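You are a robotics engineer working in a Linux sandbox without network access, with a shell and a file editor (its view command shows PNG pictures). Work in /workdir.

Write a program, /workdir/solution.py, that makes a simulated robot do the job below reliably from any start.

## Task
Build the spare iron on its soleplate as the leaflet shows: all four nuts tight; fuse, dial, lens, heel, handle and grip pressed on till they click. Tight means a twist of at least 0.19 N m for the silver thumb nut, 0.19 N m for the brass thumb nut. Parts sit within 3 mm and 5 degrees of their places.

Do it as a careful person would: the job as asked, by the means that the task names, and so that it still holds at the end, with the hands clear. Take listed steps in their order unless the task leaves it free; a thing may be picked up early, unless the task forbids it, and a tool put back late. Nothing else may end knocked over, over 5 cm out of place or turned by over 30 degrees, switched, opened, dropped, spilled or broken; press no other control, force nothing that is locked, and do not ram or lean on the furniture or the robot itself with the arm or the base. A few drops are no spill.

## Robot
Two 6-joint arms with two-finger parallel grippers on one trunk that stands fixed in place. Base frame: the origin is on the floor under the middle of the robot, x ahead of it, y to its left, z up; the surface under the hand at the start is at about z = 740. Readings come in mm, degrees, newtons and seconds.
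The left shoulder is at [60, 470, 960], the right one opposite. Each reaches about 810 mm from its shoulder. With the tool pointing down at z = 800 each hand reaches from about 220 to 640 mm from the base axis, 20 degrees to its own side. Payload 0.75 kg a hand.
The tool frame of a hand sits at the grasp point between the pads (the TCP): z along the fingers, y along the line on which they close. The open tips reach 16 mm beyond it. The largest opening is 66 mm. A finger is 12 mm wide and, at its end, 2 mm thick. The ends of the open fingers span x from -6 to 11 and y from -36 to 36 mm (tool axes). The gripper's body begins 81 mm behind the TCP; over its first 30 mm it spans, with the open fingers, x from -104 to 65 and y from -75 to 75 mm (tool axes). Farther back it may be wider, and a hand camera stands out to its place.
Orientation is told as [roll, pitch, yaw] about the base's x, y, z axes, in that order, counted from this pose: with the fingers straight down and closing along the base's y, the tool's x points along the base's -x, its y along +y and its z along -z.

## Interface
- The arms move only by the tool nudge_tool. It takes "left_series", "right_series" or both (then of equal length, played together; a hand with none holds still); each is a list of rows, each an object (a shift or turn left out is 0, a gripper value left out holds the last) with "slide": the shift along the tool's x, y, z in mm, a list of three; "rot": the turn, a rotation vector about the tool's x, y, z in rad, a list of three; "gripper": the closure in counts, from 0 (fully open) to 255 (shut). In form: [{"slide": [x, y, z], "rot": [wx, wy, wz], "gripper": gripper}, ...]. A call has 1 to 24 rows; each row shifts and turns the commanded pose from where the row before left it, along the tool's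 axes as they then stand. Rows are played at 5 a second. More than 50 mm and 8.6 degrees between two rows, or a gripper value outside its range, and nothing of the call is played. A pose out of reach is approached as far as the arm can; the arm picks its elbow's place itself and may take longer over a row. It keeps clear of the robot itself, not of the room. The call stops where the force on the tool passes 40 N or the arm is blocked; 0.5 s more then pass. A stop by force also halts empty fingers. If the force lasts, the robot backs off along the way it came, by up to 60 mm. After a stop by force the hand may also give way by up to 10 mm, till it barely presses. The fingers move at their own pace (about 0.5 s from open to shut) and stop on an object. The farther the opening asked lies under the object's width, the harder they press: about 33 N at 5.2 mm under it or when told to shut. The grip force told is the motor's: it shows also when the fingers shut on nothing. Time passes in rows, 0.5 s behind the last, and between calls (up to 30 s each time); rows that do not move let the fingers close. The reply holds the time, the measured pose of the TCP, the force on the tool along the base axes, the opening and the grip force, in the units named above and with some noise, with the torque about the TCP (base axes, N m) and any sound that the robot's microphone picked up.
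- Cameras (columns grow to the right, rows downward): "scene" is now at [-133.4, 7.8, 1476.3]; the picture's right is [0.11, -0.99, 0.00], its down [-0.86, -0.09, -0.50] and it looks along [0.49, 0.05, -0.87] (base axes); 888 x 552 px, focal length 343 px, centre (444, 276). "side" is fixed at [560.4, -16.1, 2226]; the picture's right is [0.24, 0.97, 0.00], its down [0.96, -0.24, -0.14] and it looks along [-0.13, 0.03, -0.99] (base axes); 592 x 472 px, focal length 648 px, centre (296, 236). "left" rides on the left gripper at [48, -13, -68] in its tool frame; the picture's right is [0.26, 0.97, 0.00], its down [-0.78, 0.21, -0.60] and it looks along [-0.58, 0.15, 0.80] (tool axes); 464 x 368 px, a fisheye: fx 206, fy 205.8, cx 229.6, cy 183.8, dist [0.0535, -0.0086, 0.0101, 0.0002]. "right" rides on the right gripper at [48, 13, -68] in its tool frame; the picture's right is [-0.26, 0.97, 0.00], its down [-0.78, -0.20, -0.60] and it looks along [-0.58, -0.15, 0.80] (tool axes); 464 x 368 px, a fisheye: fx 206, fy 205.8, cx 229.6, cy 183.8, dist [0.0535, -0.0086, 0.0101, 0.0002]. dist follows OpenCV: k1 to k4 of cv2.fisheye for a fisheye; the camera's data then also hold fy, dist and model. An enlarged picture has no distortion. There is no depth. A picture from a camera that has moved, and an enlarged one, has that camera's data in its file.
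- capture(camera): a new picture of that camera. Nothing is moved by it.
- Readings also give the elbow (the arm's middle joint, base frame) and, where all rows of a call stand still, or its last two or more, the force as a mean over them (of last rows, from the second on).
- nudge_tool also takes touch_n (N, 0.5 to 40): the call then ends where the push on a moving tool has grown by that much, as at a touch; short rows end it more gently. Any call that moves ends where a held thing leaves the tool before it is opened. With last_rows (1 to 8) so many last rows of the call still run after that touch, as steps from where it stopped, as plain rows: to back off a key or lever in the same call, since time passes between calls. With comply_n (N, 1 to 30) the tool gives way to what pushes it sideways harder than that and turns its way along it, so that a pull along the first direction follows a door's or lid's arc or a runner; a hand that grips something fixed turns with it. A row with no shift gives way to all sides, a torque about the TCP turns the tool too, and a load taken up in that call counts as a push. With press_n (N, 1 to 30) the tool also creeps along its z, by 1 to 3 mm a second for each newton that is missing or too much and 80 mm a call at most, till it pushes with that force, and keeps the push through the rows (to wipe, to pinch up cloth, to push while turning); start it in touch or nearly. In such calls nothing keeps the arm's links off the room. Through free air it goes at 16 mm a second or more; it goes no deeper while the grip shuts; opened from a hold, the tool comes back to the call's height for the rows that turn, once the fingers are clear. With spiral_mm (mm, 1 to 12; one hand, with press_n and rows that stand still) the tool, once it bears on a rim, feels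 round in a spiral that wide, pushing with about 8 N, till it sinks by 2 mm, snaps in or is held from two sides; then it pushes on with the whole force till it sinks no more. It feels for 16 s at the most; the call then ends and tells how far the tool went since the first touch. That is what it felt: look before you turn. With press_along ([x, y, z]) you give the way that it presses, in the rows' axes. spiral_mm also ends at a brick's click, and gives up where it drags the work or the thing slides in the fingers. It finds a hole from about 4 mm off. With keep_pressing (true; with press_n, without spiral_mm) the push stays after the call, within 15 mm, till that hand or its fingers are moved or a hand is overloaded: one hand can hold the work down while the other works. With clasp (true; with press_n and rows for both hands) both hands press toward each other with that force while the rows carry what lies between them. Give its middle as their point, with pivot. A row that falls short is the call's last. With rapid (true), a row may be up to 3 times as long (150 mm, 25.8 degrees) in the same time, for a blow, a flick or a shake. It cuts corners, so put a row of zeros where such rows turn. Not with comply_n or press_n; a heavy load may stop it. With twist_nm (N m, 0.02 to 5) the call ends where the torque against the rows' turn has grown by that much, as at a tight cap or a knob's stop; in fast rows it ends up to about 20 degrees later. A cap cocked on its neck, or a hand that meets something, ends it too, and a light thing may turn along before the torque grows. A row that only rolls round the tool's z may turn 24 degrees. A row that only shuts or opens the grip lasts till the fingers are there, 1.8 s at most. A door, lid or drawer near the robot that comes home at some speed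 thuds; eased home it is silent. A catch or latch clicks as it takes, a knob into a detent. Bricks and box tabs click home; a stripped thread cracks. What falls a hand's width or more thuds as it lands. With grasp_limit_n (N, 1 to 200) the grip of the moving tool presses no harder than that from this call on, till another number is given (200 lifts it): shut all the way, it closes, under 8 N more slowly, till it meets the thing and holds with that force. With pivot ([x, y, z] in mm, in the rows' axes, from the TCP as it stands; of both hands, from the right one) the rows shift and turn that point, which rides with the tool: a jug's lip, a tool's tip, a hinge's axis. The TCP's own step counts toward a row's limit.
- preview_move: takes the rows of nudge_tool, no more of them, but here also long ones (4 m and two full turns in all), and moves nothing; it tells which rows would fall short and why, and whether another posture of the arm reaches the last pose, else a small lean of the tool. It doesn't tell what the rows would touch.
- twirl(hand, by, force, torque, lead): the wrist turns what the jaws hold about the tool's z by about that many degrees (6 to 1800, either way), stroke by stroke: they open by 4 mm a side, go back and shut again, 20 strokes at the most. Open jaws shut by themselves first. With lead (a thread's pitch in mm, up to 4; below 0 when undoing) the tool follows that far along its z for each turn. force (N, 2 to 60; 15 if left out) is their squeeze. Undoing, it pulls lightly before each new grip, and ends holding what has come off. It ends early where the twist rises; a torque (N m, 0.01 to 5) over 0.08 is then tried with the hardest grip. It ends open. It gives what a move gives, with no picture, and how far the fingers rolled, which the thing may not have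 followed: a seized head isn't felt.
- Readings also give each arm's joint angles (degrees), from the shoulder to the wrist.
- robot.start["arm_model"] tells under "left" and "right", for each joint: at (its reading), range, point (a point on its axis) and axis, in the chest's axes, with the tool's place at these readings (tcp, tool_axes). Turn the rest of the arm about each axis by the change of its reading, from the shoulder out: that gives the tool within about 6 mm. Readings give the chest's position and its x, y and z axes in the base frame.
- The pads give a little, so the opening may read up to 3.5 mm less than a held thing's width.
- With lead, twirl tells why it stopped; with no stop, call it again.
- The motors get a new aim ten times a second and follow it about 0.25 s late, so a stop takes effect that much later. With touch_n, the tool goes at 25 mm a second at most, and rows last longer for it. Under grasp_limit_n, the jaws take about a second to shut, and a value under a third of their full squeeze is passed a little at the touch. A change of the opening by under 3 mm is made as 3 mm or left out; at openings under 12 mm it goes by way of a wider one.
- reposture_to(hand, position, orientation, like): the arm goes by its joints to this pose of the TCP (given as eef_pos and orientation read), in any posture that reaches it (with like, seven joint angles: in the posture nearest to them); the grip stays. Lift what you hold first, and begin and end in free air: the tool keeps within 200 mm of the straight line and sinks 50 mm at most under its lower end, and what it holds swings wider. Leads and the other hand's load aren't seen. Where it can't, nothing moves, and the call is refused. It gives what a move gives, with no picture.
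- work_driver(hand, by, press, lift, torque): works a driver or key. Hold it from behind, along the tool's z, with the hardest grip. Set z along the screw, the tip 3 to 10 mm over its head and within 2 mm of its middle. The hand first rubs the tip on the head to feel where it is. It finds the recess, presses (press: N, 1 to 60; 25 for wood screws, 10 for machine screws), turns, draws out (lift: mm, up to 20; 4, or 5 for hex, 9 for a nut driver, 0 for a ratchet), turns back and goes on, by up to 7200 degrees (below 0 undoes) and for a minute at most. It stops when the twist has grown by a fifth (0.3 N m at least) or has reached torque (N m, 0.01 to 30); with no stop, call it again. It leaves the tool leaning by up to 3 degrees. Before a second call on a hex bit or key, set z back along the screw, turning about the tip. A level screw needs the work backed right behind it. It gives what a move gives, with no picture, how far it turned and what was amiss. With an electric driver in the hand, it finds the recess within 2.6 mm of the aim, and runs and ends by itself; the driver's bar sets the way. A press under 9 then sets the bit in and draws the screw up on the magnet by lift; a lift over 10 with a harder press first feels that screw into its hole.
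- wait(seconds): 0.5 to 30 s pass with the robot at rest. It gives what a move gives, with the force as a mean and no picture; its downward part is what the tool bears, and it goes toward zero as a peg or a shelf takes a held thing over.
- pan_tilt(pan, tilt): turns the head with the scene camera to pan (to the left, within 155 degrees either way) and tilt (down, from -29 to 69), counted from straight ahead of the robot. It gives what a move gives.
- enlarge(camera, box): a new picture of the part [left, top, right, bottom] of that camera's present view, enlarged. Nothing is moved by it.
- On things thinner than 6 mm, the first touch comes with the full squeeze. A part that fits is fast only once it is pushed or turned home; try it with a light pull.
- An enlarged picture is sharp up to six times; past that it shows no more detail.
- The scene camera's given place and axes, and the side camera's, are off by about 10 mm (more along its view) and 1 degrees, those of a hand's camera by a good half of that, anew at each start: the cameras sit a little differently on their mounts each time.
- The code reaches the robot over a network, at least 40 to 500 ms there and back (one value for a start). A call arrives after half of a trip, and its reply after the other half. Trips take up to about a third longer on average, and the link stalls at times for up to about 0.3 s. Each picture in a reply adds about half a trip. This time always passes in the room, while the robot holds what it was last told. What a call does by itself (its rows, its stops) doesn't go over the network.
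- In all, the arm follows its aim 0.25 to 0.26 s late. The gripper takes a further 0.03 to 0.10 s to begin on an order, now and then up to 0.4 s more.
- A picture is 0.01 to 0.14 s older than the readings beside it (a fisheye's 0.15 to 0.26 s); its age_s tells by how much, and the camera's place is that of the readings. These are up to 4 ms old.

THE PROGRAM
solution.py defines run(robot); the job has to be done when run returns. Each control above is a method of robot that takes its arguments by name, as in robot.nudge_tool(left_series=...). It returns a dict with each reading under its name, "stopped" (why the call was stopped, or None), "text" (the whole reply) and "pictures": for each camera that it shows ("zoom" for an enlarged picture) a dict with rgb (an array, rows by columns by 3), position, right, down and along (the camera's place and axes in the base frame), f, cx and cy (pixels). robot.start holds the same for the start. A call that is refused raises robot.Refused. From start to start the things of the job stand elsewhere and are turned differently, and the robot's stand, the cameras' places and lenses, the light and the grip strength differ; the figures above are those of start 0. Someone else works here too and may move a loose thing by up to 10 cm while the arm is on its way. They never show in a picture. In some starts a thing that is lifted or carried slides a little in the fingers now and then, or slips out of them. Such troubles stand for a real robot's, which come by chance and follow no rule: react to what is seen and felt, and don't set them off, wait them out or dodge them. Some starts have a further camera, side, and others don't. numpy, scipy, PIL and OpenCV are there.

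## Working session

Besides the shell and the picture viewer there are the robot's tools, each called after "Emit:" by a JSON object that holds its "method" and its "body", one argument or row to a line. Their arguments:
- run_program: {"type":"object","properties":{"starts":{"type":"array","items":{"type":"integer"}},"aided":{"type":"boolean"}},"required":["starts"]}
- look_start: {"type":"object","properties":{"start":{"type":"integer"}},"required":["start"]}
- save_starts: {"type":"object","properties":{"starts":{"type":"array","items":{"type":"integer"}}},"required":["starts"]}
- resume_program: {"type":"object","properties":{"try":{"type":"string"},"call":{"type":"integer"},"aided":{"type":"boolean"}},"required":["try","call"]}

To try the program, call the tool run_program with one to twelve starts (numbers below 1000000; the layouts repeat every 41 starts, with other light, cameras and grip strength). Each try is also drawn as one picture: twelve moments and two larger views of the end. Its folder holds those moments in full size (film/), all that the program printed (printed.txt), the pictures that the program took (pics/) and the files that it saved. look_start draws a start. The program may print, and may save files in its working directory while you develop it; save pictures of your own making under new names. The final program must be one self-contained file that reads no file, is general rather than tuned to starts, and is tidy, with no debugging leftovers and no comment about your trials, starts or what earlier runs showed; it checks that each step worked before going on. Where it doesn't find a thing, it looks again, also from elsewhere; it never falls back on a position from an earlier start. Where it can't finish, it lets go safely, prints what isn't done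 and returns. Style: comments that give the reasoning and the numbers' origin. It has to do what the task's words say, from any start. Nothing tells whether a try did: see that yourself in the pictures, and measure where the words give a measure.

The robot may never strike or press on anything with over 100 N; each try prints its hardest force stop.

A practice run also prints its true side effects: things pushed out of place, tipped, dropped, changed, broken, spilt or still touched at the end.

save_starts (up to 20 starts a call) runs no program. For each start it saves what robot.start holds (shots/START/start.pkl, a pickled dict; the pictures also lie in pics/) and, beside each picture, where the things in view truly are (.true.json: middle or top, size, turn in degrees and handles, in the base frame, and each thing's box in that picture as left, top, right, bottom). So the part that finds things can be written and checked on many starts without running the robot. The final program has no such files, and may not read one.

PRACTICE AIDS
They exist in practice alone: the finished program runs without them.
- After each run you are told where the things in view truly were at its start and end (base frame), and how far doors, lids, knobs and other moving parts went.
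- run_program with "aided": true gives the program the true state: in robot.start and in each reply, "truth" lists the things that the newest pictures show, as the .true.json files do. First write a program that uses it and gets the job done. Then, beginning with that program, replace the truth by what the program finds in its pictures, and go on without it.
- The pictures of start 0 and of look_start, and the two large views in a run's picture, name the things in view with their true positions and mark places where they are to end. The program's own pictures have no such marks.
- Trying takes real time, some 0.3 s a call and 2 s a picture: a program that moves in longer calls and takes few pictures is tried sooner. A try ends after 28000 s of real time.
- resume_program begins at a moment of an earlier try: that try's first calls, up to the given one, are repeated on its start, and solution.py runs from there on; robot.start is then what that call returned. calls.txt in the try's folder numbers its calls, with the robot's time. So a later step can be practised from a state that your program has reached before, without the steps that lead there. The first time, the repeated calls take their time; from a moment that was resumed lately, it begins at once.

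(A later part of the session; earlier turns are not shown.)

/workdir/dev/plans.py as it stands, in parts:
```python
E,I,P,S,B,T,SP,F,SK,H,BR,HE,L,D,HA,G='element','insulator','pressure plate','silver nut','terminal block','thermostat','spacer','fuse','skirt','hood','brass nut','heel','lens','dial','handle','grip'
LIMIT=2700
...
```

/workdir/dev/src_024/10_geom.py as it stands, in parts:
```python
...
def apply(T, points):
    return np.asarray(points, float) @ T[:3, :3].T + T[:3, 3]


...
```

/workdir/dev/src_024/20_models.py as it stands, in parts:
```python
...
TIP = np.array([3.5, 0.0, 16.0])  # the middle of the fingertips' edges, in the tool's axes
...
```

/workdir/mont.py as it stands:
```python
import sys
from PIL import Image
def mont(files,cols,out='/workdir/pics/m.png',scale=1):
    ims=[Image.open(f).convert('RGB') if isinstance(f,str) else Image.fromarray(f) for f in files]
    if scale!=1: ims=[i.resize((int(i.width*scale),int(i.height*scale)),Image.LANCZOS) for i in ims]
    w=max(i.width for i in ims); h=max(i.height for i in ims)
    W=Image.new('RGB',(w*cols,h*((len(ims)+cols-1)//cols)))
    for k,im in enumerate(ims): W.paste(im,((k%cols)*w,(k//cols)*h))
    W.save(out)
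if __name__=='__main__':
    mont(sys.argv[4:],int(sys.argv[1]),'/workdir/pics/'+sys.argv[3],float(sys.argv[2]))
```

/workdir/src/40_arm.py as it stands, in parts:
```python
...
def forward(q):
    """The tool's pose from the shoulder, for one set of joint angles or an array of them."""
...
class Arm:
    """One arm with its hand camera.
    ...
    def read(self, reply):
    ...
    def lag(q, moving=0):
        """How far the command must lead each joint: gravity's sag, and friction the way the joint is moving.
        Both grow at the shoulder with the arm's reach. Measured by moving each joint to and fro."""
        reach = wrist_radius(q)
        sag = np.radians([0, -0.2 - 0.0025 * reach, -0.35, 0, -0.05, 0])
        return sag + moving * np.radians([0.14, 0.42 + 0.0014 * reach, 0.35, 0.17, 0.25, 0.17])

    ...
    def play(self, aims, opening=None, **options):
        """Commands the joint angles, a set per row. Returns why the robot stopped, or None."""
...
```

```bash
cd /workdir && for s in 0 5 21 24 30 35; do echo "== $s"; grep -v " sight \| neighbour " runs/025_start$s/notes.txt | sed -n '/STEP pressure/,/STEP silver/p' | grep "route\|hoist\|hold\|TROU\|snag\|seat\|check" | cut -c1-130 ; done; grep -A1 "^#12[89] " runs/025_start2/spy.txt | cut -c1-700;  grep -A1 "^#13[345] " runs/025_start19/spy.txt | cut -c1-700
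```

```text
== 0
#114 t145 l route pressure plate 3.8 0 10 [ -61.4 -165.     0. ]
#131 t170 l hoist  8.6 [ 0.  -0.5 -1.6] 540.8 564.5 None
#132 t170 l hold pressure plate [12] sup 0.59 n300 step [-0.3  0.5 -0. ] [-0.  -0.1 -0.3]
#136 t176 l hold pressure plate [13] sup 0.72 n600 step [ 0.2 -0.2 -0.2] [0.3 0.2 0. ]
#144 t183 l route pressure plate 0.6 0 21 False
#161 t203 l hoist  7.6 [-0.7  0.6 -2.3] 367.1 430.6 None
#162 t203 l hold pressure plate [15] sup 0.77 n300 step [-0.8 -0.1  0.4] [ 0.2 -0.3  0.3]
#166 t206 l hold pressure plate [16] sup 0.72 n599 step [0. 0. 0.] [-0.   0.  -0.1]
#183 t220 l snag pressure plate 18.5 0.0
#189 t228 l seat pressure plate 0.6 0.0 [1.4 1.4 0.6]
#194 t231 l check pressure plate 1.3 0.8 1.0
== 5
#114 t177 l route pressure plate 4.1 0 142 False
#129 t200 l hoist  10.3 [-0.   0.6 -1.2] 502.9 554.6 None
#130 t200 l hold pressure plate [12] sup 0.55 n266 step [-0.1  0.1  0.2] [0.3 0.  0.1]
#134 t206 l hold pressure plate [13] sup 0.62 n527 step [ 0.1 -0.  -0. ] [-0.1  0.   0. ]
#163 t240 l snag pressure plate 17.8 0.0
#166 t246 l snag pressure plate 12.0 0.0
#169 t253 l snag pressure plate 8.5 0.0
#172 t260 l seat pressure plate 4.9 0.0 [1.2 1.  4.9]
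#177 t264 l check pressure plate 1.0 0.9 0.7
== 21
#125 t186 l route pressure plate 20.2 0 145 False
#138 t212 l hoist  9.0 [ 0.2 -0.7 -3.6] 555.1 676.7 None
#139 t212 l hold pressure plate [12] sup 0.75 n262 step [-0.4  7.   0.2] [ 0.5 -0.1  0.9]
#141 t215 l TROUBLE pressure plate the arm was stopped on its way (stopped in row 5 (left hand): the force on the tool passed its 
#175 t0 - route pressure plate 16.4 0 145 False
#188 t271 l hoist  8.8 [-0.1 -1.1 -3.8] 544.3 659.5 None
#189 t271 l hold pressure plate [14] sup 0.75 n255 step [ 0.3 -0.5 -0.4] [0.1 0.2 0.2]
#193 t276 l hold pressure plate [15] sup 0.70 n510 step [ 0.   0.1 -0.2] [ 0.5 -0.2 -0. ]
#219 t302 l snag pressure plate 17.1 0.0
#222 t308 l snag pressure plate 12.7 0.0
#229 t318 l seat pressure plate 0.7 0.0 [ 1.8 -0.5  0.7]
#234 t322 l check pressure plate 1.5 0.3 1.2
== 24
#132 t219 l route pressure plate 4.8 0 85 False
#142 t234 l TROUBLE pressure plate something is in the way of the fingers at the pressure plate
#151 t0 - route pressure plate 5.4 0 55 False
#164 t266 l TROUBLE pressure plate something is in the way of the fingers at the pressure plate
#173 t0 - route pressure plate 6.4 0 85 False
#183 t294 l TROUBLE pressure plate something is in the way of the fingers at the pressure plate
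#192 t0 - route pressure plate 6.9 0 25 False
#205 t326 l TROUBLE pressure plate something is in the way of the fingers at the pressure plate
#214 t0 - route pressure plate 6.8 0 55 False
#225 t356 l TROUBLE pressure plate something is in the way of the fingers at the pressure plate
#234 t0 - route pressure plate 7.4 0 28 False
#247 t388 l hoist  10.0 [ 0.9  1.2 -2.7] 418.4 534.6 None
#248 t388 l hold pressure plate [18] sup 0.50 n259 step [-0.8 -0.1  1. ] [ 0.7  0.3 -0.3]
#252 t394 l hold pressure plate [19] sup 0.56 n503 step [0.1 1.3 0.1] [ 0.5 -0.1  0.4]
#293 t442 l snag pressure plate 19.3 0.0
#296 t448 l snag pressure plate 10.7 0.0
#301 t457 l seat pressure plate 2.7 0.0 [ 2.2 -3.   2.7]
#306 t461 l check pressure plate 0.9 0.5 1.0
== 30
#119 t160 l route pressure plate 0.0 0 17 False
#137 t182 l hoist  8.0 [-0.  -2.  -2.3] 515.1 497.6 None
#138 t182 l hold pressure plate [12] sup 0.74 n297 step [-0.8 -0.6  0.3] [ 0.2 -0.4  0.1]
#143 t189 l hold pressure plate [13] sup 0.67 n590 step [0.  0.  0.1] [ 0.4 -0.   0. ]
#166 t211 l seat pressure plate 1.0 0.8 [0.1 0.1 1. ]
#171 t215 l check pressure plate 0.6 0.4 0.9
== 35
#114 t147 l route pressure plate 6.7 0 142 False
#129 t164 l hoist  8.4 [-0.   0.1 -3.4] 486.7 603.8 None
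#130 t164 l hold pressure plate [12] sup 0.53 n264 step [0.1 0.5 0.4] [ 0.6  0.1 -0.1]
#134 t169 l hold pressure plate [13] sup 0.64 n527 step [ 0.   0.1 -0.1] [0.1 0.  0. ]
#159 t189 l snag pressure plate 8.5 0.0
#162 t195 l seat pressure plate 0.7 0.0 [1.8 1.3 0.7]
#167 t198 l check pressure plate 1.1 0.6 0.6
#128 nudge_tool {'left_series': 24}
   clock: 155.1 | left_force: [-7.7, 1.0, -1.4] | left_torque: [-0.01, 0.26, 0.03] | left_width: 32.7 | left_finger_force: 31.1 | left_joint angles: [7.9, 52.4, 0.0, 68.1, 4.7, 25.4, -4.7] | right_force: [0.8, -0.1, 0.7] | right_torque: [0.0, -0.01, 0.03] | right_width: 66.0 | right_finger_force: 0.1 | right_joint angles: [-16.2, -36.0, 0.0, 123.8, 0.1, 91.7, -16.2] | left joints allow a turn about the tool's z of: [170.0, -180.0] | stops so far: 1, the hardest at 40 N | stopped in row 4 (left hand): the force on the tool passed its limit at 40 N (the readings are from after the stop); the commanded pose is now the measured one
#129 reposture_to {'hand': 'left', 'position': [711.4902608821915, 372.47917891166907, 813.2463797753661], 'orientation': [-1.6479982591490754, -38.22854394813316, -8.467212171953134], 'like': [7.9, 52.4, 0.0, 68.1, 4.7, 25.4, -4.7]}
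   clock: 155.8 | left_force: [-3.3, -0.2, -3.1] | left_torque: [0.08, 0.29, -0.06] | left_width: 32.7 | left_finger_force: 31.2 | left_joint angles: [8.0, 52.4, 0.0, 67.6, 4.6, 25.5, -4.8] | right_force: [0.2, -0.8, 1.4] | right_torque: [0.1, 0.17, 0.0] | right_width: 66.0 | right_finger_force: 0.1 | right_joint angles: [-16.2, -36.0, 0.0, 123.8, 0.1, 91.7, -16.2] | stops so far: 1, the hardest at 40 N
#133 nudge_tool {'left_series': 13}
   clock: 175.7 | left_force: [-4.6, 2.8, -0.3] | left_torque: [-0.01, -0.06, 0.18] | left_width: 0.0 | left_finger_force: 16.9 | left_joint angles: [38.1, 46.5, 0.0, 74.5, 71.0, 42.7, -101.9] | right_force: [0.9, -0.5, -0.2] | right_torque: [-0.01, 0.04, -0.02] | right_width: 66.0 | right_finger_force: 0.1 | right_joint angles: [-16.2, -35.5, 0.0, 123.2, -0.1, 92.0, -15.9] | left joints allow a turn about the tool's z of: [70.0, -270.0] | stopped in row 13 (left hand): the held thing left the tool; the commanded pose is now the measured one
#134 reposture_to {'hand': 'left', 'position': [473.4495770018578, -18.310690823543098, 885.685935696947], 'orientation': [6.584133767465865, -57.524154202441004, -95.65175447669988], 'like': [38.1, 46.5, 0.0, 74.5, 71.0, 42.7, -101.9]}
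   clock: 176.6 | left_force: [-4.0, 3.2, -3.5] | left_torque: [-0.01, -0.13, 0.23] | left_width: 0.0 | left_finger_force: 17.0 | left_joint angles: [38.1, 46.6, 0.0, 74.0, 70.6, 42.8, -101.2] | right_force: [0.2, -0.4, -0.4] | right_torque: [0.01, -0.02, -0.01] | right_width: 66.0 | right_finger_force: 0.1 | right_joint angles: [-16.2, -35.5, 0.0, 123.2, -0.1, 92.0, -15.9]
#135 nudge_tool {'left_series': 20}
   clock: 181.2 | left_force: [6.5, 1.1, 3.2] | left_torque: [0.01, -0.27, -0.02] | left_width: 0.0 | left_finger_force: 16.5 | left_joint angles: [-16.5, -34.9, 0.0, 122.7, 0.1, 91.8, -16.7] | right_force: [0.7, 0.3, -0.6] | right_torque: [0.01, 0.0, 0.02] | right_width: 66.0 | right_finger_force: 0.0 | right_joint angles: [-16.2, -35.5, 0.0, 123.2, -0.1, 92.0, -15.9] | left joints allow a turn about the tool's z of: [150.0, -190.0]
```

```bash
cd /workdir && for s in 24 35; do echo "== $s"; grep -v " sight \| neighbour " runs/025_start$s/notes.txt | tac | sed '/STEP brass/q' | tac | cut -c1-150 | head -48; done
```

```text
== 24
#1470 t2271 r STEP brass nut 
#1470 t2271 r route brass nut 0.5 1 23 False
#1474 t2277 r examine brass nut [129] sup 0.70 n407 step [-0.  -0.3 -0.7] [ 0.6 -1.1  0.5]
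#1484 t2290 r grasp brass nut -0.4 [ 0.2 -0.2 -0.4] 46.7 [  0.9  21.1 128.4   1.2  40.    2.5]
#1485 t2291 r width brass nut 22.8 24.7
#1486 t2293 r hoist  0.0 [-0.7  1.  -0.1] 317.4 284.5 None
#1487 t2293 r hold brass nut [130] sup 0.72 n224 step [-0.2  0.3 -0.1] [0.1 0.1 0.2]
#1491 t2300 r hold brass nut [131] sup 0.60 n365 step [ 0.2 -0.  -0.1] [ 0.8  1.1 -0.1]
#1491 t2300 r guide brass nut [132] sup 0.54 n11 step [ 0.1 -0.   0. ] [ 0.  0. -0.]
#1497 t2307 r seat brass nut 9.3 0.0 [-0.7  0.7  9.3]
#1497 t2307 r start brass nut 15
#1503 t2313 r examine brass nut [133] sup 0.67 n345 step [ 0.1 -0.2 -0. ] [0.1 0.3 0.1]
#1503 t2313 r check brass nut 1.5 5.0 0.1
#1503 t2313 r arc brass nut left 135 35.0
#1525 t2392 l examine brass nut [134] sup 0.82 n408 step [-2.2  3.5  2. ] [-0.7 -0.7  0.3]
#1525 t2392 l screwed brass nut 2.2 0 4.7 0.3
#1529 t2397 l examine brass nut [135] sup 0.75 n429 step [-0.4  1.3 -0.4] [ 0.1 -0.  -0.5]
#1529 t2397 l check brass nut 5.5 4.3 1.0
#1533 t2402 l examine brass nut [136] sup 0.71 n406 step [ 2.2 -2.9 -1.2] [0.2 0.3 0.2]
#1533 t2402 l check brass nut 2.0 3.1 0.6
#1533 t2402 l arc brass nut left 130 34.0
#1555 t2473 l examine brass nut [137] sup 0.79 n420 step [-2.   2.4  1.2] [-0.1 -0.9  0.1]
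#1555 t2473 l screwed brass nut 2.2 0 2.1 0.9
#1561 t2502 l stop  stopped in row 11 (left hand): the force on the tool passed its limit at 40 75 1.2 5.0 22.2
#1562 t2503 l TROUBLE brass nut the hand was stopped while turning (stopped in row 11 (left hand): the force on the tool passed its limit at 40 N (the
#1571 t0 - survey  [] [] [5.9 4.5] [6.1 0.3]
#1571 t0 - CRASH  Traceback (most recent call last):
  File "solution.py", line 2655, in run
    try: stage()
         ~~~~~^^
  File "solution.py", line 2261, in build
    self.do(step)
    ~~~~~~~^^^^^^
  File "solution.py", line 2642, in do
    try: _do(step); ok='ok'
         ~~~^^^^^^
  File "solution.py", line 2278, in do
    if step.part is not None and step.part.fitted and self.check(step):
                                                      ~~~~~~~~~~^^^^^^
  File "solution.py", line 2314, in check
    if self.examine_from_about(part, swings) if swings else self.examine(part):
                                                            ~~~~~~~~~~~~^^^^^^
  File "solution.py", line 1953, in examine
    views = self.views_of(part.points(), 20)
  File "solution.py", line 1940, in views_of
    arm.relax()
    ^^^^^^^^^
AttributeError: 'NoneType' object has no attribute 'relax'
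== 35
#909 t1355 l STEP brass nut 
#909 t1355 l route brass nut 2.1 1 3 False
#914 t1366 r examine brass nut [95] sup 0.73 n409 step [-0.1  0.8  1.8] [-0.2  0.2 -0.3]
#919 t1371 r grasp brass nut -1.2 [ 0.7  0.8 -1.2] 46.7 [  -1.8   36.6  115.8   61.6   54.8 -148.5]
#920 t1372 r width brass nut 23.8 24.7
#921 t1374 r hoist  0.0 [-0.2  0.2 -2.7] 368.0 379.4 None
#922 t1374 r hold brass nut [96] sup 0.86 n252 step [ 1.7 -0.1 -0.2] [ 0.1 -0.   0. ]
#926 t1379 r hold brass nut [97] sup 0.81 n360 step [ 0.1 -0.  -0.3] [-0.1 -0.2 -0. ]
#926 t1379 r guide brass nut [98] sup 0.33 n63 step [0. 0. 0.] [-0. -0.  0.]
#936 t1387 r seat brass nut 9.6 0.2 [ 0.9 -0.2  9.6]
#936 t1387 r start brass nut 10
#942 t1392 r examine brass nut [99] sup 0.03 n415 step [-0.2 -0.1 -1.3] [-0.5 -0.1  0. ]
#946 t1398 r examine brass nut [100] sup 0.17 n404 step [-0.3 -1.9 32. ] [ 0.1 -3.9  0. ]
#950 t1402 r examine brass nut [101] sup 0.07 n404 step [-0.3  0.2 11.8] [ 0.4  0.1 -0. ]
#955 t1410 r examine brass nut [102] sup 0.00 n0 step [0. 0. 0.] [0. 0. 0.]
#960 t1417 r examine brass nut [103] sup 0.04 n312 step [  0.5  -0.3 -10. ] [ 0.3  0.5 -0. ]
#960 t1417 r TROUBLE brass nut the brass nut is not on its place
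#968 t0 - survey  [] [] [-1.6 -1.3] [-1.9 -1.5]
#968 t0 - route brass nut 0.4 0 8 False
#973 t1435 l examine brass nut [104] sup 0.72 n342 step [-1.  -0.2 -0.4] [-0.   0.4  0.3]
#981 t1442 l grasp brass nut 0.0 [1.5 0.7 0. ] 46.7 [-57.4  42.4  90.6  36.5  41.2  84.2]
#982 t1443 l width brass nut 22.2 24.7
#983 t1445 l hoist  0.0 [ 0.  -0.8 -2.1] 466.4 509.9 None
#984 t1445 l hold brass nut [105] sup 0.74 n219 step [ 0.  -0.   0.3] [ 0.7 -0.4 -0.1]
#988 t1448 l hold brass nut [106] sup 0.64 n354 step [-0.1 -0.1 -0.4] [ 0.5 -0.   0.1]
#988 t1448 l guide brass nut [107] sup 0.00 n0 step [0. 0. 0.] [0. 0. 0.]
#999 t1457 l seat brass nut 5.2 0.0 [-0.1  0.8  5.2]
#999 t1457 l start brass nut 10
#1005 t1462 l examine brass nut [108] sup 0.67 n387 step [ 0.7  0.  -1. ] [-0.4 -0.3 -0. ]
#1005 t1462 l check brass nut 0.4 4.8 0.6
#1005 t1462 l arc brass nut left 100 34.0
#1032 t1537 l examine brass nut [109] sup 0.70 n436 step [-0.7 -1.   1. ] [-0.1 -0.3 -0.1]
#1032 t1537 l screwed brass nut 2.2 0 3.6 1.2
#1051 t1597 l examine brass nut [110] sup 0.84 n430 step [0.6 0.1 1. ] [-0.3 -0.1 -0.1]
#1051 t1597 l screwed brass nut 2.2 0 2.4 1.2
#1070 t1657 l examine brass nut [111] sup 0.58 n438 step [1.2 0.7 1.8] [-0.2 -0.4  0.1]
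#1070 t1657 l screwed brass nut 2.2 0 2.0 0.5
#1074 t1660 l examine brass nut [112] sup 0.73 n322 step [-0.2 -0.2 -2.3] [-0.  -0.4  0.1]
#1074 t1660 l check brass nut 1.1 -0.3 0.8
#1074 t1660 l arc brass nut left 100 34.0
#1083 t1670 l TROUBLE brass nut the part slipped out of the fingers
#1091 t0 - survey  [] [] [-1.6 -1.4] [-2.  -1.5]
#1091 t0 - CRASH  Traceback (most recent call last):
  File "solution.py", line 2655, in run
    try: stage()
         ~~~~~^^
  File "solution.py", line 2261, in build
    self.do(step)
```

```bash
cd /workdir && grep -v " sight \| neighbour \| hoist \| width \| guide " runs/025_start21/notes.txt | sed -n '/STEP thermo/,$p' | cut -c1-135 | awk '{ $1=""; print }' | sed 's/silver nut/SN/;s/terminal block/TB/' | head -150
```

```text
 t855 l STEP thermostat
 t855 l route thermostat 1.6 0 34 False
 t868 l examine thermostat [40] sup 0.76 n494 step [-0.5 -0.8 0.8] [-1.1 -0.3 0. ]
 t877 l grasp thermostat 0.2 [-0.9 1.4 0.2] 47.6 [-27.1 54.7 68.8 53.6 58.9 82.5]
 t881 l hold thermostat [41] sup 0.68 n265 step [-0.6 0.1 0.1] [-0.1 -0.5 -0.5]
 t886 l hold thermostat [42] sup 0.69 n535 step [ 0. -0. -0.2] [-0.2 0.1 0.2]
 t912 l entry thermostat 6.2 5.6 [-1.3 1.7 6.2] 0.1
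 t918 l stirred in thermostat 5.5
 t921 l hold thermostat [44] sup 0.69 n526 step [ 0. 0. -0.1] [ 0.2 0.1 -0.1]
 t944 l entry thermostat 6.2 5.6 [-0.9 1.7 6.2] 0.0
 t951 l stirred in thermostat 5.9
 t953 l hold thermostat [46] sup 0.67 n527 step [0. 0. 0.] [0.2 0.1 0.2]
 t978 l entry thermostat 6.0 5.6 [-0.5 2.3 6. ] 0.0
 t985 l stirred in thermostat 6.1
 t986 l TROUBLE thermostat the thermostat does not go on
 t991 l hold thermostat [48] sup 0.71 n532 step [-0.1 -0.1 -0.1] [0.3 0.2 0.2]
 t0 - survey ['thermostat'] [] [ -0.1 -27.8] [-0.7 1.2]
 t0 - route thermostat 0.9 1 8 False
 t1024 r examine thermostat [49] sup 0.67 n445 step [ 0.1 -0.5 0.6] [-0.8 0.2 -0.2]
 t1034 r grasp thermostat -1.5 [ 0.7 -0.7 -1.5] 53.8 [ 48.3 41.9 91.1 40.4 28.9 108.1]
 t1037 r hold thermostat [50] sup 0.60 n288 step [-0.5 0. -0.8] [ 1.2 -0.5 1.2]
 t1041 r hold thermostat [51] sup 0.65 n477 step [-0.1 -0.6 -0.8] [-1. -0.1 -1. ]
 t1048 r entry thermostat -0.4 5.6 [ 0.5 -0.8 -0.4] 0.0
 t1048 r seat thermostat -0.4 0.0 [ 0.5 -0.8 -0.4]
 t1052 r examine thermostat [53] sup 0.71 n443 step [-0.2 0.2 0.2] [0.6 0.3 0.3]
 t1052 r check thermostat 0.5 -0.2 1.0
 t1052 r STEP spacer
 t1052 r route spacer 0.4 0 10 False
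 t1065 l examine spacer [54] sup 0.77 n333 step [ 1. -0.8 0.6] [ 1.3 -1.3 0.2]
 t1074 l grasp spacer -2.9 [-0.6 1.5 -2.9] 38.0 [-45.9 32.7 106.4 25.5 53.7 50.6]
 t1077 l hold spacer [55] sup 0.80 n217 step [ 0.2 -0.3 2.1] [1.1 1.4 0.3]
 t1088 l hold spacer [56] sup 0.63 n367 step [-0.1 -0.1 -0.2] [0.1 0.1 0.2]
 t1111 l entry spacer 31.5 31.4 [-2.6 1.6 31.5] 1.2
 t1117 l stirred in spacer 31.2
 t1119 l hold spacer [58] sup 0.67 n356 step [-0. 0. -0.] [ 0.1 0.2 -0.1]
 t1143 l entry spacer 31.0 31.4 [-1.7 1.6 31. ] 1.1
 t1149 l stirred in spacer 30.8
 t1152 l hold spacer [60] sup 0.66 n351 step [-0. -0. 0.1] [-0.3 0.6 -0.4]
 t1173 l entry spacer 31.3 31.4 [-1.6 2. 31.3] 1.2
 t1180 l stirred in spacer 31.2
 t1181 l TROUBLE spacer the spacer does not go on
 t1186 l hold spacer [62] sup 0.89 n310 step [-0.1 0.1 0.2] [-0.1 -0.4 -0.4]
 t0 - survey [] [] [ 0.4 -27.7] [-0.8 1.2]
 t0 - route spacer 0.3 0 10 False
 t1212 l examine spacer [63] sup 0.79 n347 step [ 0.8 -0.2 1.2] [ 1.4 4.2 -0.1]
 t1221 l grasp spacer -3.6 [-0.6 1.1 -3.6] 38.0 [-57.1 49.2 76.2 19.4 77.2 35.1]
 t1224 l hold spacer [64] sup 0.69 n201 step [ 1.4 -0.2 -0.4] [ 1. -1.1 -0.4]
 t1230 l hold spacer [65] sup 0.68 n327 step [-0. -0.6 -0.6] [-2.8 1.1 0.1]
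 t1255 l entry spacer 31.1 31.4 [-2.5 2. 31.1] 0.0
 t1261 l stirred in spacer 31.0
 t1264 l hold spacer [67] sup 0.71 n346 step [-0.1 0.1 0.2] [-1.6 0.8 -0.4]
 t1286 l entry spacer 31.2 31.4 [-1.9 2.3 31.2] 0.0
 t1292 l stirred in spacer 30.9
 t1294 l hold spacer [69] sup 0.74 n318 step [-0. -0. 0.3] [-2.7 0.8 0.3]
 t1316 l entry spacer 31.2 31.4 [-2.6 1.7 31.2] 0.1
 t1322 l stirred in spacer 31.4
 t1324 l TROUBLE spacer the spacer does not go on
 t1328 l hold spacer [71] sup 0.92 n292 step [ 0.1 -0. -0.1] [-0.1 -0.1 0.2]
 t0 - survey ['spacer'] [] [ 0.6 -27.7] [-1. 1.4]
 t0 - route spacer 0.3 0 10 False
 t1364 l examine spacer [72] sup 0.85 n343 step [-0.4 -0.4 -0.3] [0.2 0.7 1.6]
 t1373 l grasp spacer 0.0 [-0.8 1.4 0. ] 38.0 [-59.3 54.3 63.6 26.3 66.3 86.6]
 t1375 l hold spacer [73] sup 0.77 n198 step [-0.3 0.2 0.4] [ 0.1 -0.6 0.2]
 t1380 l hold spacer [74] sup 0.71 n309 step [-0.1 -0.1 -0.1] [-0. 0.3 0.6]
 t1403 l entry spacer 31.9 31.4 [-1.9 2.3 31.9] 0.0
 t1410 l stirred in spacer 31.7
 t1412 l hold spacer [76] sup 0.69 n320 step [ 0.1 -0. -0. ] [-0.2 -0.5 0.8]
 t1436 l entry spacer 31.1 31.4 [-2.4 1.5 31.1] 0.0
 t1443 l stirred in spacer 31.2
 t1445 l hold spacer [78] sup 0.69 n317 step [-0. 0. 0.1] [-0.2 -0. 0.7]
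 t1470 l entry spacer 31.0 31.4 [-2.4 2.7 31. ] 0.0
 t1477 l stirred in spacer 30.7
 t1478 l TROUBLE spacer the spacer does not go on
 t1483 l hold spacer [80] sup 0.66 n290 step [-0. -0.1 0.1] [-0.3 -0.1 0.1]
 t0 - survey ['spacer'] [] [ 0.8 -27.6] [-1.1 1.4]
 t0 - route spacer 0.3 0 19 False
 t1513 l examine spacer [81] sup 0.86 n340 step [-0.6 0.4 0.2] [ 0.1 -0.3 -1.4]
 t1521 l grasp spacer -3.4 [-2.5 1.3 -3.4] 24.0 [-46.6 44.9 83.8 -21.9 47.8 -94. ]
 t1524 l hold spacer [82] sup 0.84 n225 step [-1.5 0.7 2.7] [-0.6 0.7 -0.4]
 t1528 l hold spacer [83] sup 0.78 n364 step [ 0. -0. -0.1] [ 0.1 -0.7 -0.4]
 t1553 l entry spacer 31.0 31.4 [-2.3 1.7 31. ] 0.2
 t1560 l stirred in spacer 30.8
 t1562 l hold spacer [85] sup 0.77 n369 step [ 0. -0. 0.] [ 0. 0.2 -0.3]
 t1584 l entry spacer 31.4 31.4 [-1. 3.3 31.4] 0.3
 t1590 l stirred in spacer 31.8
 t1593 l hold spacer [87] sup 0.73 n380 step [0. 0. 0.] [ 0.1 0.1 -0.4]
 t1622 l entry spacer 30.4 31.4 [-1.4 2.9 30.4] 0.1
 t1628 l stirred in spacer 30.1
 t1629 l TROUBLE spacer the spacer does not go on
 t1634 l hold spacer [89] sup 0.88 n353 step [-0.1 0.1 0.1] [ 0.2 0.3 -0.5]
 t0 - survey ['spacer'] [] [ 0.8 -27.6] [-1.1 1.4]
 t0 - route spacer 0.3 0 10 False
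 t1662 l examine spacer [90] sup 0.84 n342 step [-0.6 -0.3 -0.2] [ 0.2 0.5 -1.2]
 t1673 l grasp spacer -1.3 [-0.7 3.3 -1.3] 38.0 [-61.9 50.5 71.7 27.3 62.2 84.7]
 t1676 l hold spacer [91] sup 0.74 n199 step [-0.8 1.3 -0.2] [ 0.5 -0.8 0.1]
 t1680 l hold spacer [92] sup 0.72 n320 step [-0. -0.2 -0.2] [ 0. -0.1 0.5]
 t1705 l entry spacer 31.0 31.4 [-0.7 2.6 31. ] 0.0
 t1711 l stirred in spacer 31.1
 t1714 l hold spacer [94] sup 0.72 n323 step [-0. 0. 0.1] [-0.4 0.4 0.3]
 t1740 l entry spacer 30.8 31.4 [-2.9 2.7 30.8] 0.0
 t1746 l stirred in spacer 30.8
 t1748 l hold spacer [96] sup 0.73 n329 step [-0. 0. 0.2] [-0.4 0.2 0.5]
 t1773 l entry spacer 30.9 31.4 [-2. 2.4 30.9] 0.0
 t1779 l stirred in spacer 30.9
 t1780 l TROUBLE spacer the spacer does not go on
 t1786 l hold spacer [98] sup 0.66 n282 step [-0. -0.1 0. ] [-0.4 0.1 0.1]
 t0 - survey ['spacer'] [] [ 0.8 -27.6] [-1.2 1.5]
 t0 - route spacer 0.3 0 10 False
 t1815 l examine spacer [99] sup 0.86 n328 step [-1.1 0.2 -0.8] [-0.2 0.2 -0. ]
 t1824 l grasp spacer -2.3 [-0. 3.4 -2.3] 30.0 [-43.5 51.7 69.3 -20.2 59.4 -84.3]
 t1827 l hold spacer [100] sup 0.84 n218 step [-2.2 1.3 1.1] [ 0.4 -0. 0. ]
 t1832 l hold spacer [101] sup 0.76 n359 step [-0.1 -0. -0.2] [ 0.2 -0.1 0. ]
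 t1855 l entry spacer 30.9 31.4 [-2.8 2.6 30.9] 0.0
 t1861 l stirred in spacer 31.1
 t1863 l hold spacer [103] sup 0.73 n355 step [-0. 0. 0.1] [-0.2 0.1 0.2]
 t1889 l entry spacer 31.0 31.4 [-3.1 3.9 31. ] 0.0
 t1895 l stirred in spacer 27.7
 t1899 l snag spacer 24.4 0.0
 t1905 l snag spacer 19.7 0.0
 t1911 l snag spacer 14.5 0.0
 t1918 l seat spacer 12.0 0.0 [-7.6 12.3 12. ]
 t1922 l examine spacer [105] sup 0.54 n282 step [-0.8 7.1 -9.5] [-6.5 -0.4 -0.2]
 t1922 l check spacer 21.5 2.5 5.9
 t1928 l examine spacer [106] sup 0.70 n233 step [ 0.4 -3.7 -11.5] [ 3.6 -0.7 0.2]
 t1928 l check spacer 17.9 -9.0 2.6
 t1939 l examine spacer [107] sup 0.90 n307 step [ 0. 2.6 -2.4] [ 2.1 1. -0. ]
 t1939 l check spacer 20.3 -11.4 0.3
 t1939 l route spacer 0.3 0 10 False
 t1944 l examine spacer [108] sup 0.77 n344 step [0.5 0.2 0.3] [0.5 1.9 1.8]
 t1953 l grasp spacer -2.0 [-2.9 3.5 -2. ] 38.0 [-60.6 44.8 83.7 29.6 46.9 107.9]
 t1956 l hold spacer [109] sup 0.72 n201 step [-0.2 2.6 0.4] [ 0.6 -0.2 -0.2]
 t1962 l hold spacer [110] sup 0.75 n310 step [ 0. -0.1 -0.1] [ 0.1 -0.1 0.3]
 t1975 l entry spacer 23.6 31.4 [-0.9 -2.3 23.6] 2.5
 t1979 l seat spacer 1.7 2.5 [-0.4 -0.2 1.7]
 t1982 l examine spacer [112] sup 0.61 n312 step [ 0.2 0.4 -1.8] [ 0.1 -0.2 0.1]
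 t1982 l check spacer 0.1 0.0 0.1
 t1982 l STEP spacer
 t1982 l route spacer 3.4 1 4 False
 t2002 r examine spacer [113] sup 0.21 n348 step [-6.6 -0.4 1.2] [-0.9 -2.2 0.1]
 t2002 r trial spacer [114] sup 0.85 n277 step [ 2.5 0.1 -0.5] [ -0.4 -15.1 -0.4]
 t2002 r route spacer 1.7 0 4 False
 t2016 l examine spacer [115] sup 0.91 n323 step [-0.4 -0.2 -0.3] [-0.6 -0.3 -0.4]
 t2025 l grasp spacer -1.5 [-0. -0.7 -1.5] 24.0 [-28.3 56.8 67.6 -70.5 46.6 -73.5]
 t2028 l hold spacer [116] sup 0.95 n208 step [-1.4 -0.1 -0. ] [-0.6 0.7 0.1]
 t2042 l hold spacer [117] sup 0.91 n346 step [-0. -0. -0.] [-0. -0.1 0.5]
 t2058 l entry spacer 17.7 31.4 [-0.3 -2.1 17.7] 0.0
 t2062 l seat spacer -0.7 0.0 [-0.1 -0.6 -0.7]
 t2066 l examine spacer [119] sup 0.76 n284 step [-0.3 1.1 1. ] [ 0.6 -0.4 0.3]
 t2066 l check spacer 1.2 0.7 0.5
 t2066 l STEP fuse
```

```bash
cd /workdir && sed -n '/STEP thermo/,/t1181/p' runs/025_start21/notes.txt | grep "sight\|guide" | cut -c1-130; grep "calibrated" runs/025_start*/notes.txt | cut -c1-120; SZ=420 COLS=3 python3 dev/fits.py i1 025_start21 42 43 56 57 59 110 2>&1 | tail -3; cat dev/fits.py
```

```text
#495 t868 l sight  0.8 455 [0.3 0.7 0.1] [ 0.1 -0.   0.4] 1.7
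#511 t886 l sight  0.8 491 [ 1.7 -0.2 -0.1] [-0.  -0.1 -0.6] 3.8
#511 t886 l guide thermostat [43] sup 0.56 n189 step [-1.5 -0.7 -0.2] [ 0.  -0.   0.7]
#544 t921 l sight  0.7 569 [ 0.1 -0.3 -0.2] [-0.1 -0.  -0. ] 0.3
#544 t921 l guide thermostat [45] sup 0.68 n218 step [-1.8 -0.7  0. ] [0.  0.  0.9]
#575 t953 l sight  0.7 569 [ 0.6 -0.1  0. ] [-0.  0. -0.] 0.5
#575 t953 l guide thermostat [47] sup 0.68 n216 step [-1.8 -0.6  0.1] [0.  0.  0.9]
#609 t991 l sight  0.7 774 [ 1.8  1.1 -2.1] [-0.1 -0.   0. ] 6.7
#635 t1024 r sight  0.8 254 [-1.5  0.6  0.8] [ 0.1  0.3 -0.6] 4.1
#651 t1041 r sight  0.7 629 [-0.1  0.3 -0.3] [-0.6  0.3 -0.1] 5.3
#651 t1041 r guide thermostat [52] sup 0.60 n268 step [-1.8 -0.4 -0.2] [-0.   0.   0.9]
#662 t1052 r sight  0.7 700 [0.2 0.3 0.1] [ 0.   0.1 -0.1] 0.8
#667 t1065 l sight  0.7 364 [-1.2 -2.7 -0.4] [-0.   0.1 -0.5] 4.8
#683 t1088 l sight  0.7 635 [-0.3  0.2 -0. ] [-0.2  0.   0.1] 1.1
#683 t1088 l guide spacer [57] sup 0.76 n357 step [ 0.   0.2 -0.1] [ 0. -0. -0.]
#712 t1119 l sight  0.7 628 [ 0.2 -0.1 -0.2] [-0.1 -0.  -0. ] 0.8
#712 t1119 l guide spacer [59] sup 0.77 n357 step [0.1 0.3 0. ] [ 0.  -0.  -0.1]
#743 t1152 l sight  0.7 616 [-0.1 -0.2 -0. ] [-0.1 -0.  -0. ] 0.4
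#743 t1152 l guide spacer [61] sup 0.78 n345 step [-0.   0.2  0. ] [ 0.  -0.  -0.1]
runs/025_start0/notes.txt:#21 t37 l calibrated left 4 [-6.7  0.2 -4.3]
runs/025_start0/notes.txt:#32 t64 r calibrated right 4 [-2.9 -5.1 -0.1]
runs/025_start19/notes.txt:#26 t47 l calibrated left 4 [ 4.6  3.2 -8. ]
runs/025_start19/notes.txt:#38 t74 r calibrated right 4 [  0.3  -1.8 -10.9]
runs/025_start2/notes.txt:#22 t40 l calibrated left 4 [-2.8  7.1  5.3]
runs/025_start2/notes.txt:#34 t64 r calibrated right 4 [-4.   0.6 -1.5]
runs/025_start21/notes.txt:#27 t46 l calibrated left 4 [ 0.2 -5.5  4.4]
runs/025_start21/notes.txt:#40 t81 r calibrated right 4 [ 1.4 -1.8 -9.9]
runs/025_start24/notes.txt:#21 t47 l calibrated left 4 [-13.1   3.5  13.6]
runs/025_start24/notes.txt:#33 t77 r calibrated right 4 [-3.4 -4.4  7. ]
runs/025_start30/notes.txt:#27 t43 l calibrated left 4 [2.3 8.7 1.2]
runs/025_start30/notes.txt:#38 t74 r calibrated right 4 [ 4.8 -0.6 -4.5]
runs/025_start35/notes.txt:#21 t38 l calibrated left 4 [-3.7 -1.1  7.3]
runs/025_start35/notes.txt:#34 t67 r calibrated right 4 [-2.3  0.9  2.5]
runs/025_start37/notes.txt:#27 t52 l calibrated left 4 [ 2.  -1.7 -9. ]
runs/025_start37/notes.txt:#39 t82 r calibrated right 4 [ 3.4  2.6 -3.1]
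runs/025_start5/notes.txt:#26 t52 l calibrated left 4 [ 0.5  0.7 -6.8]
runs/025_start5/notes.txt:#37 t78 r calibrated right 4 [-1.7 -5.4  6.4]
runs/025_start9/notes.txt:#26 t46 l calibrated left 4 [ 4.5 -6.8 -1.5]
runs/025_start9/notes.txt:#38 t75 r calibrated right 4 [ 0.  -2.6  2.2]
import sys; sys.path.insert(0,'/workdir')
from mont import mont
import numpy as np, cv2, os
from PIL import Image
# fits.py out run n n n ... (run may change: token containing 'start')
out=sys.argv[1]; ims=[]; size=int(os.environ.get('SZ',464))
for a in sys.argv[2:]:
    if 'start' in a: run=a; continue
    f='/workdir/runs/%s/'%run+('fits/%03d.jpg'%int(a) if a.isdigit() else a)
    im=Image.open(f).convert('RGB'); im=im.resize((int(im.width*size/im.height),size)); ims.append(np.array(im))
mont(ims,int(os.environ.get('COLS',4)),'/workdir/pics/%s.png'%out)
```

View /workdir/pics/i1.png

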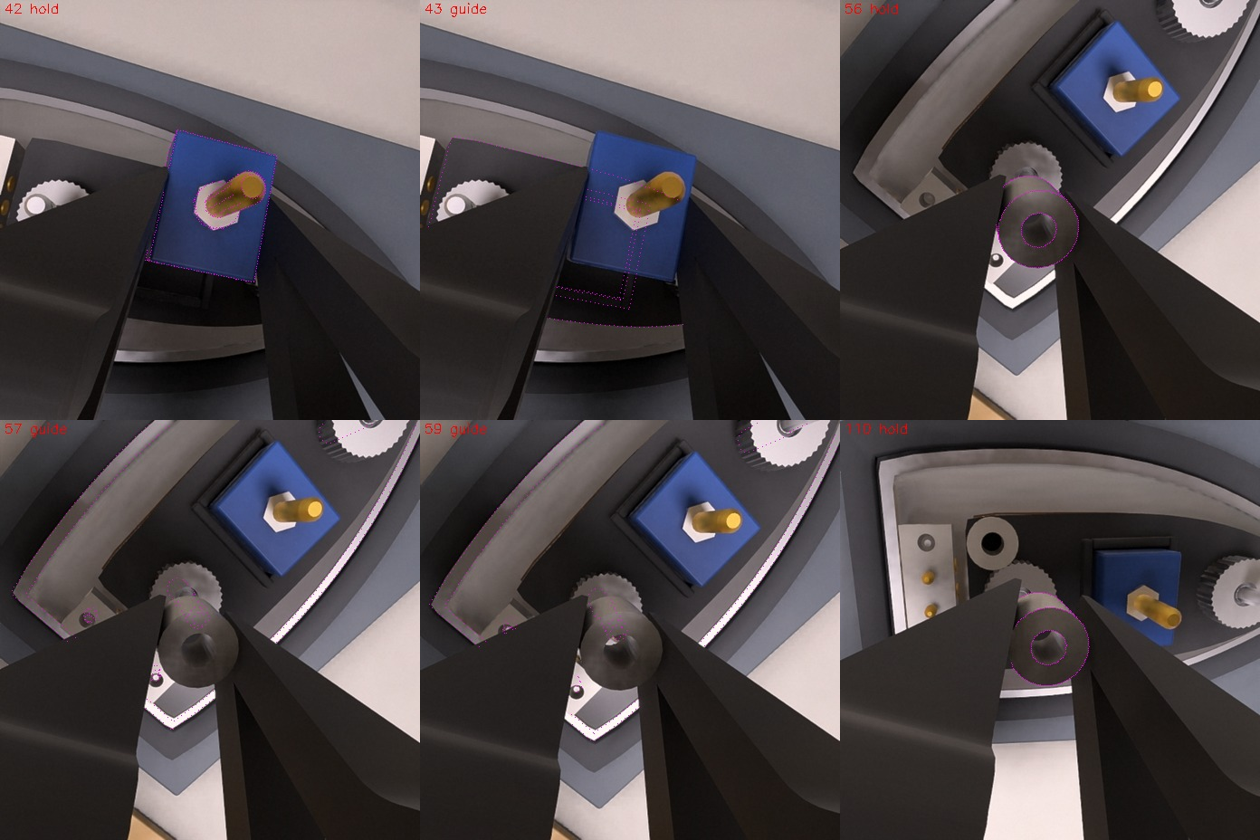

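```bash
cd /workdir && export OMP_NUM_THREADS=1 OPENBLAS_NUM_THREADS=1 && cat > dev/drift.py <<'EOF'
exec(open('/workdir/dev/dv.py').read())
for run in sys.argv[1:]:
    D=np.loadtxt('/workdir/runs/%s/play.txt'%run); spy=open('/workdir/runs/%s/spy.txt'%run).read()
    import re
    rep=[(int(a),b) for a,b in re.findall(r"#(\d+) reposture_to \{'hand': '(\w)",spy)]
    print(run,'repostures',rep)
    for way in (1,-1):
        d=D[(D[:,1]==way)&(D[:,2]>5)&(D[:,21]==0)]
        res=[]
        for r in d:
            aim,q,mv=r[3:9],r[9:15],r[15:21]
            e=aim-Arm.lag(q,mv)
            A,B=forward(e),forward(q)
            res.append([r[0],*(apply(B,TIP)-apply(A,TIP)),*np.degrees(q-e)])
        res=np.array(res)
        for k in range(0,len(res),25):
            print(way,int(res[k,0]),np.median(res[k:k+25,1:],0).round(2))
EOF
python3 dev/drift.py 025_start21 025_start35
```

```text
025_start21 repostures [(1, 'l'), (2, 'r'), (58, 'l'), (141, 'l'), (143, 'l'), (348, 'l'), (351, 'l'), (398, 'r'), (446, 'r'), (449, 'r'), (1464, 'l'), (1710, 'l'), (1764, 'l'), (1767, 'l')]
1 20 [-1.18  0.19 -1.44 -0.04 -0.17  0.17  0.03 -0.    0.19]
1 301 [-1.3   1.43 -1.55 -0.01 -0.4   0.88  0.09 -0.14  0.08]
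1 332 [-0.8   1.11 -1.49 -0.03 -0.36  1.07  0.22 -0.53  0.16]
1 737 [ 3.62  0.02 -1.81  0.27  0.12 -0.24 -0.09 -0.47  0.17]
1 1202 [ 3.17  1.31  0.23  0.37  0.2  -0.44  0.02  0.1   0.5 ]
1 1592 [-0.37 -2.24  1.47 -0.18 -0.06 -0.15 -0.12 -0.03  0.07]
1 1745 [ 0.22 -1.36  3.   -0.2   0.24 -1.07  0.13  0.32 -0.3 ]
-1 32 [-0.82 -1.59 -2.17 -0.08 -0.4   0.95  0.05 -0.51 -0.01]
-1 427 [-1.24 -1.96 -2.05 -0.06 -0.64  1.62  0.08 -0.68 -0.35]
-1 1611 [-0.62  2.43 -1.76  0.23  0.23 -0.09 -0.03 -0.17  0.2 ]
025_start35 repostures [(1, 'l'), (2, 'r'), (213, 'l'), (268, 'l'), (271, 'l'), (373, 'l'), (401, 'l'), (411, 'l'), (414, 'l'), (901, 'l'), (904, 'l'), (1083, 'l')]
1 14 [-0.18  0.16 -0.92 -0.01 -0.03  0.06  0.11 -0.06  0.09]
1 235 [-0.75 -0.89 -1.7  -0.08 -0.31  1.   -0.07 -0.77 -0.02]
1 266 [-1.27 -0.22 -3.22 -0.09  0.2   0.16  0.07 -0.1   0.02]
1 335 [-0.53 -1.11 -3.56 -0.09  0.92 -1.25 -0.11  0.55  0.27]
1 363 [-1.46  0.66 -1.54 -0.04 -0.15  0.48  0.06 -0.06 -0.04]
1 409 [-0.23  0.   -0.23 -0.02 -0.02  0.12  0.02  0.01 -0.01]
1 782 [ 0.2  -0.26 -1.67 -0.01 -0.41  0.88 -0.04 -0.44 -0.11]
1 885 [-1.07  0.78 -1.53 -0.02 -0.36  0.99  0.02 -0.5  -0.16]
1 1021 [-1.01  0.5  -2.91  0.01 -0.2   0.95  0.04 -0.62 -0.09]
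1 1052 [-0.3  -0.54 -1.93 -0.04  0.25 -0.04  0.05 -0.27 -0.06]
-1 26 [-0.35 -1.33 -0.83 -0.13 -0.18  0.35  0.14 -0.18 -0.18]
```

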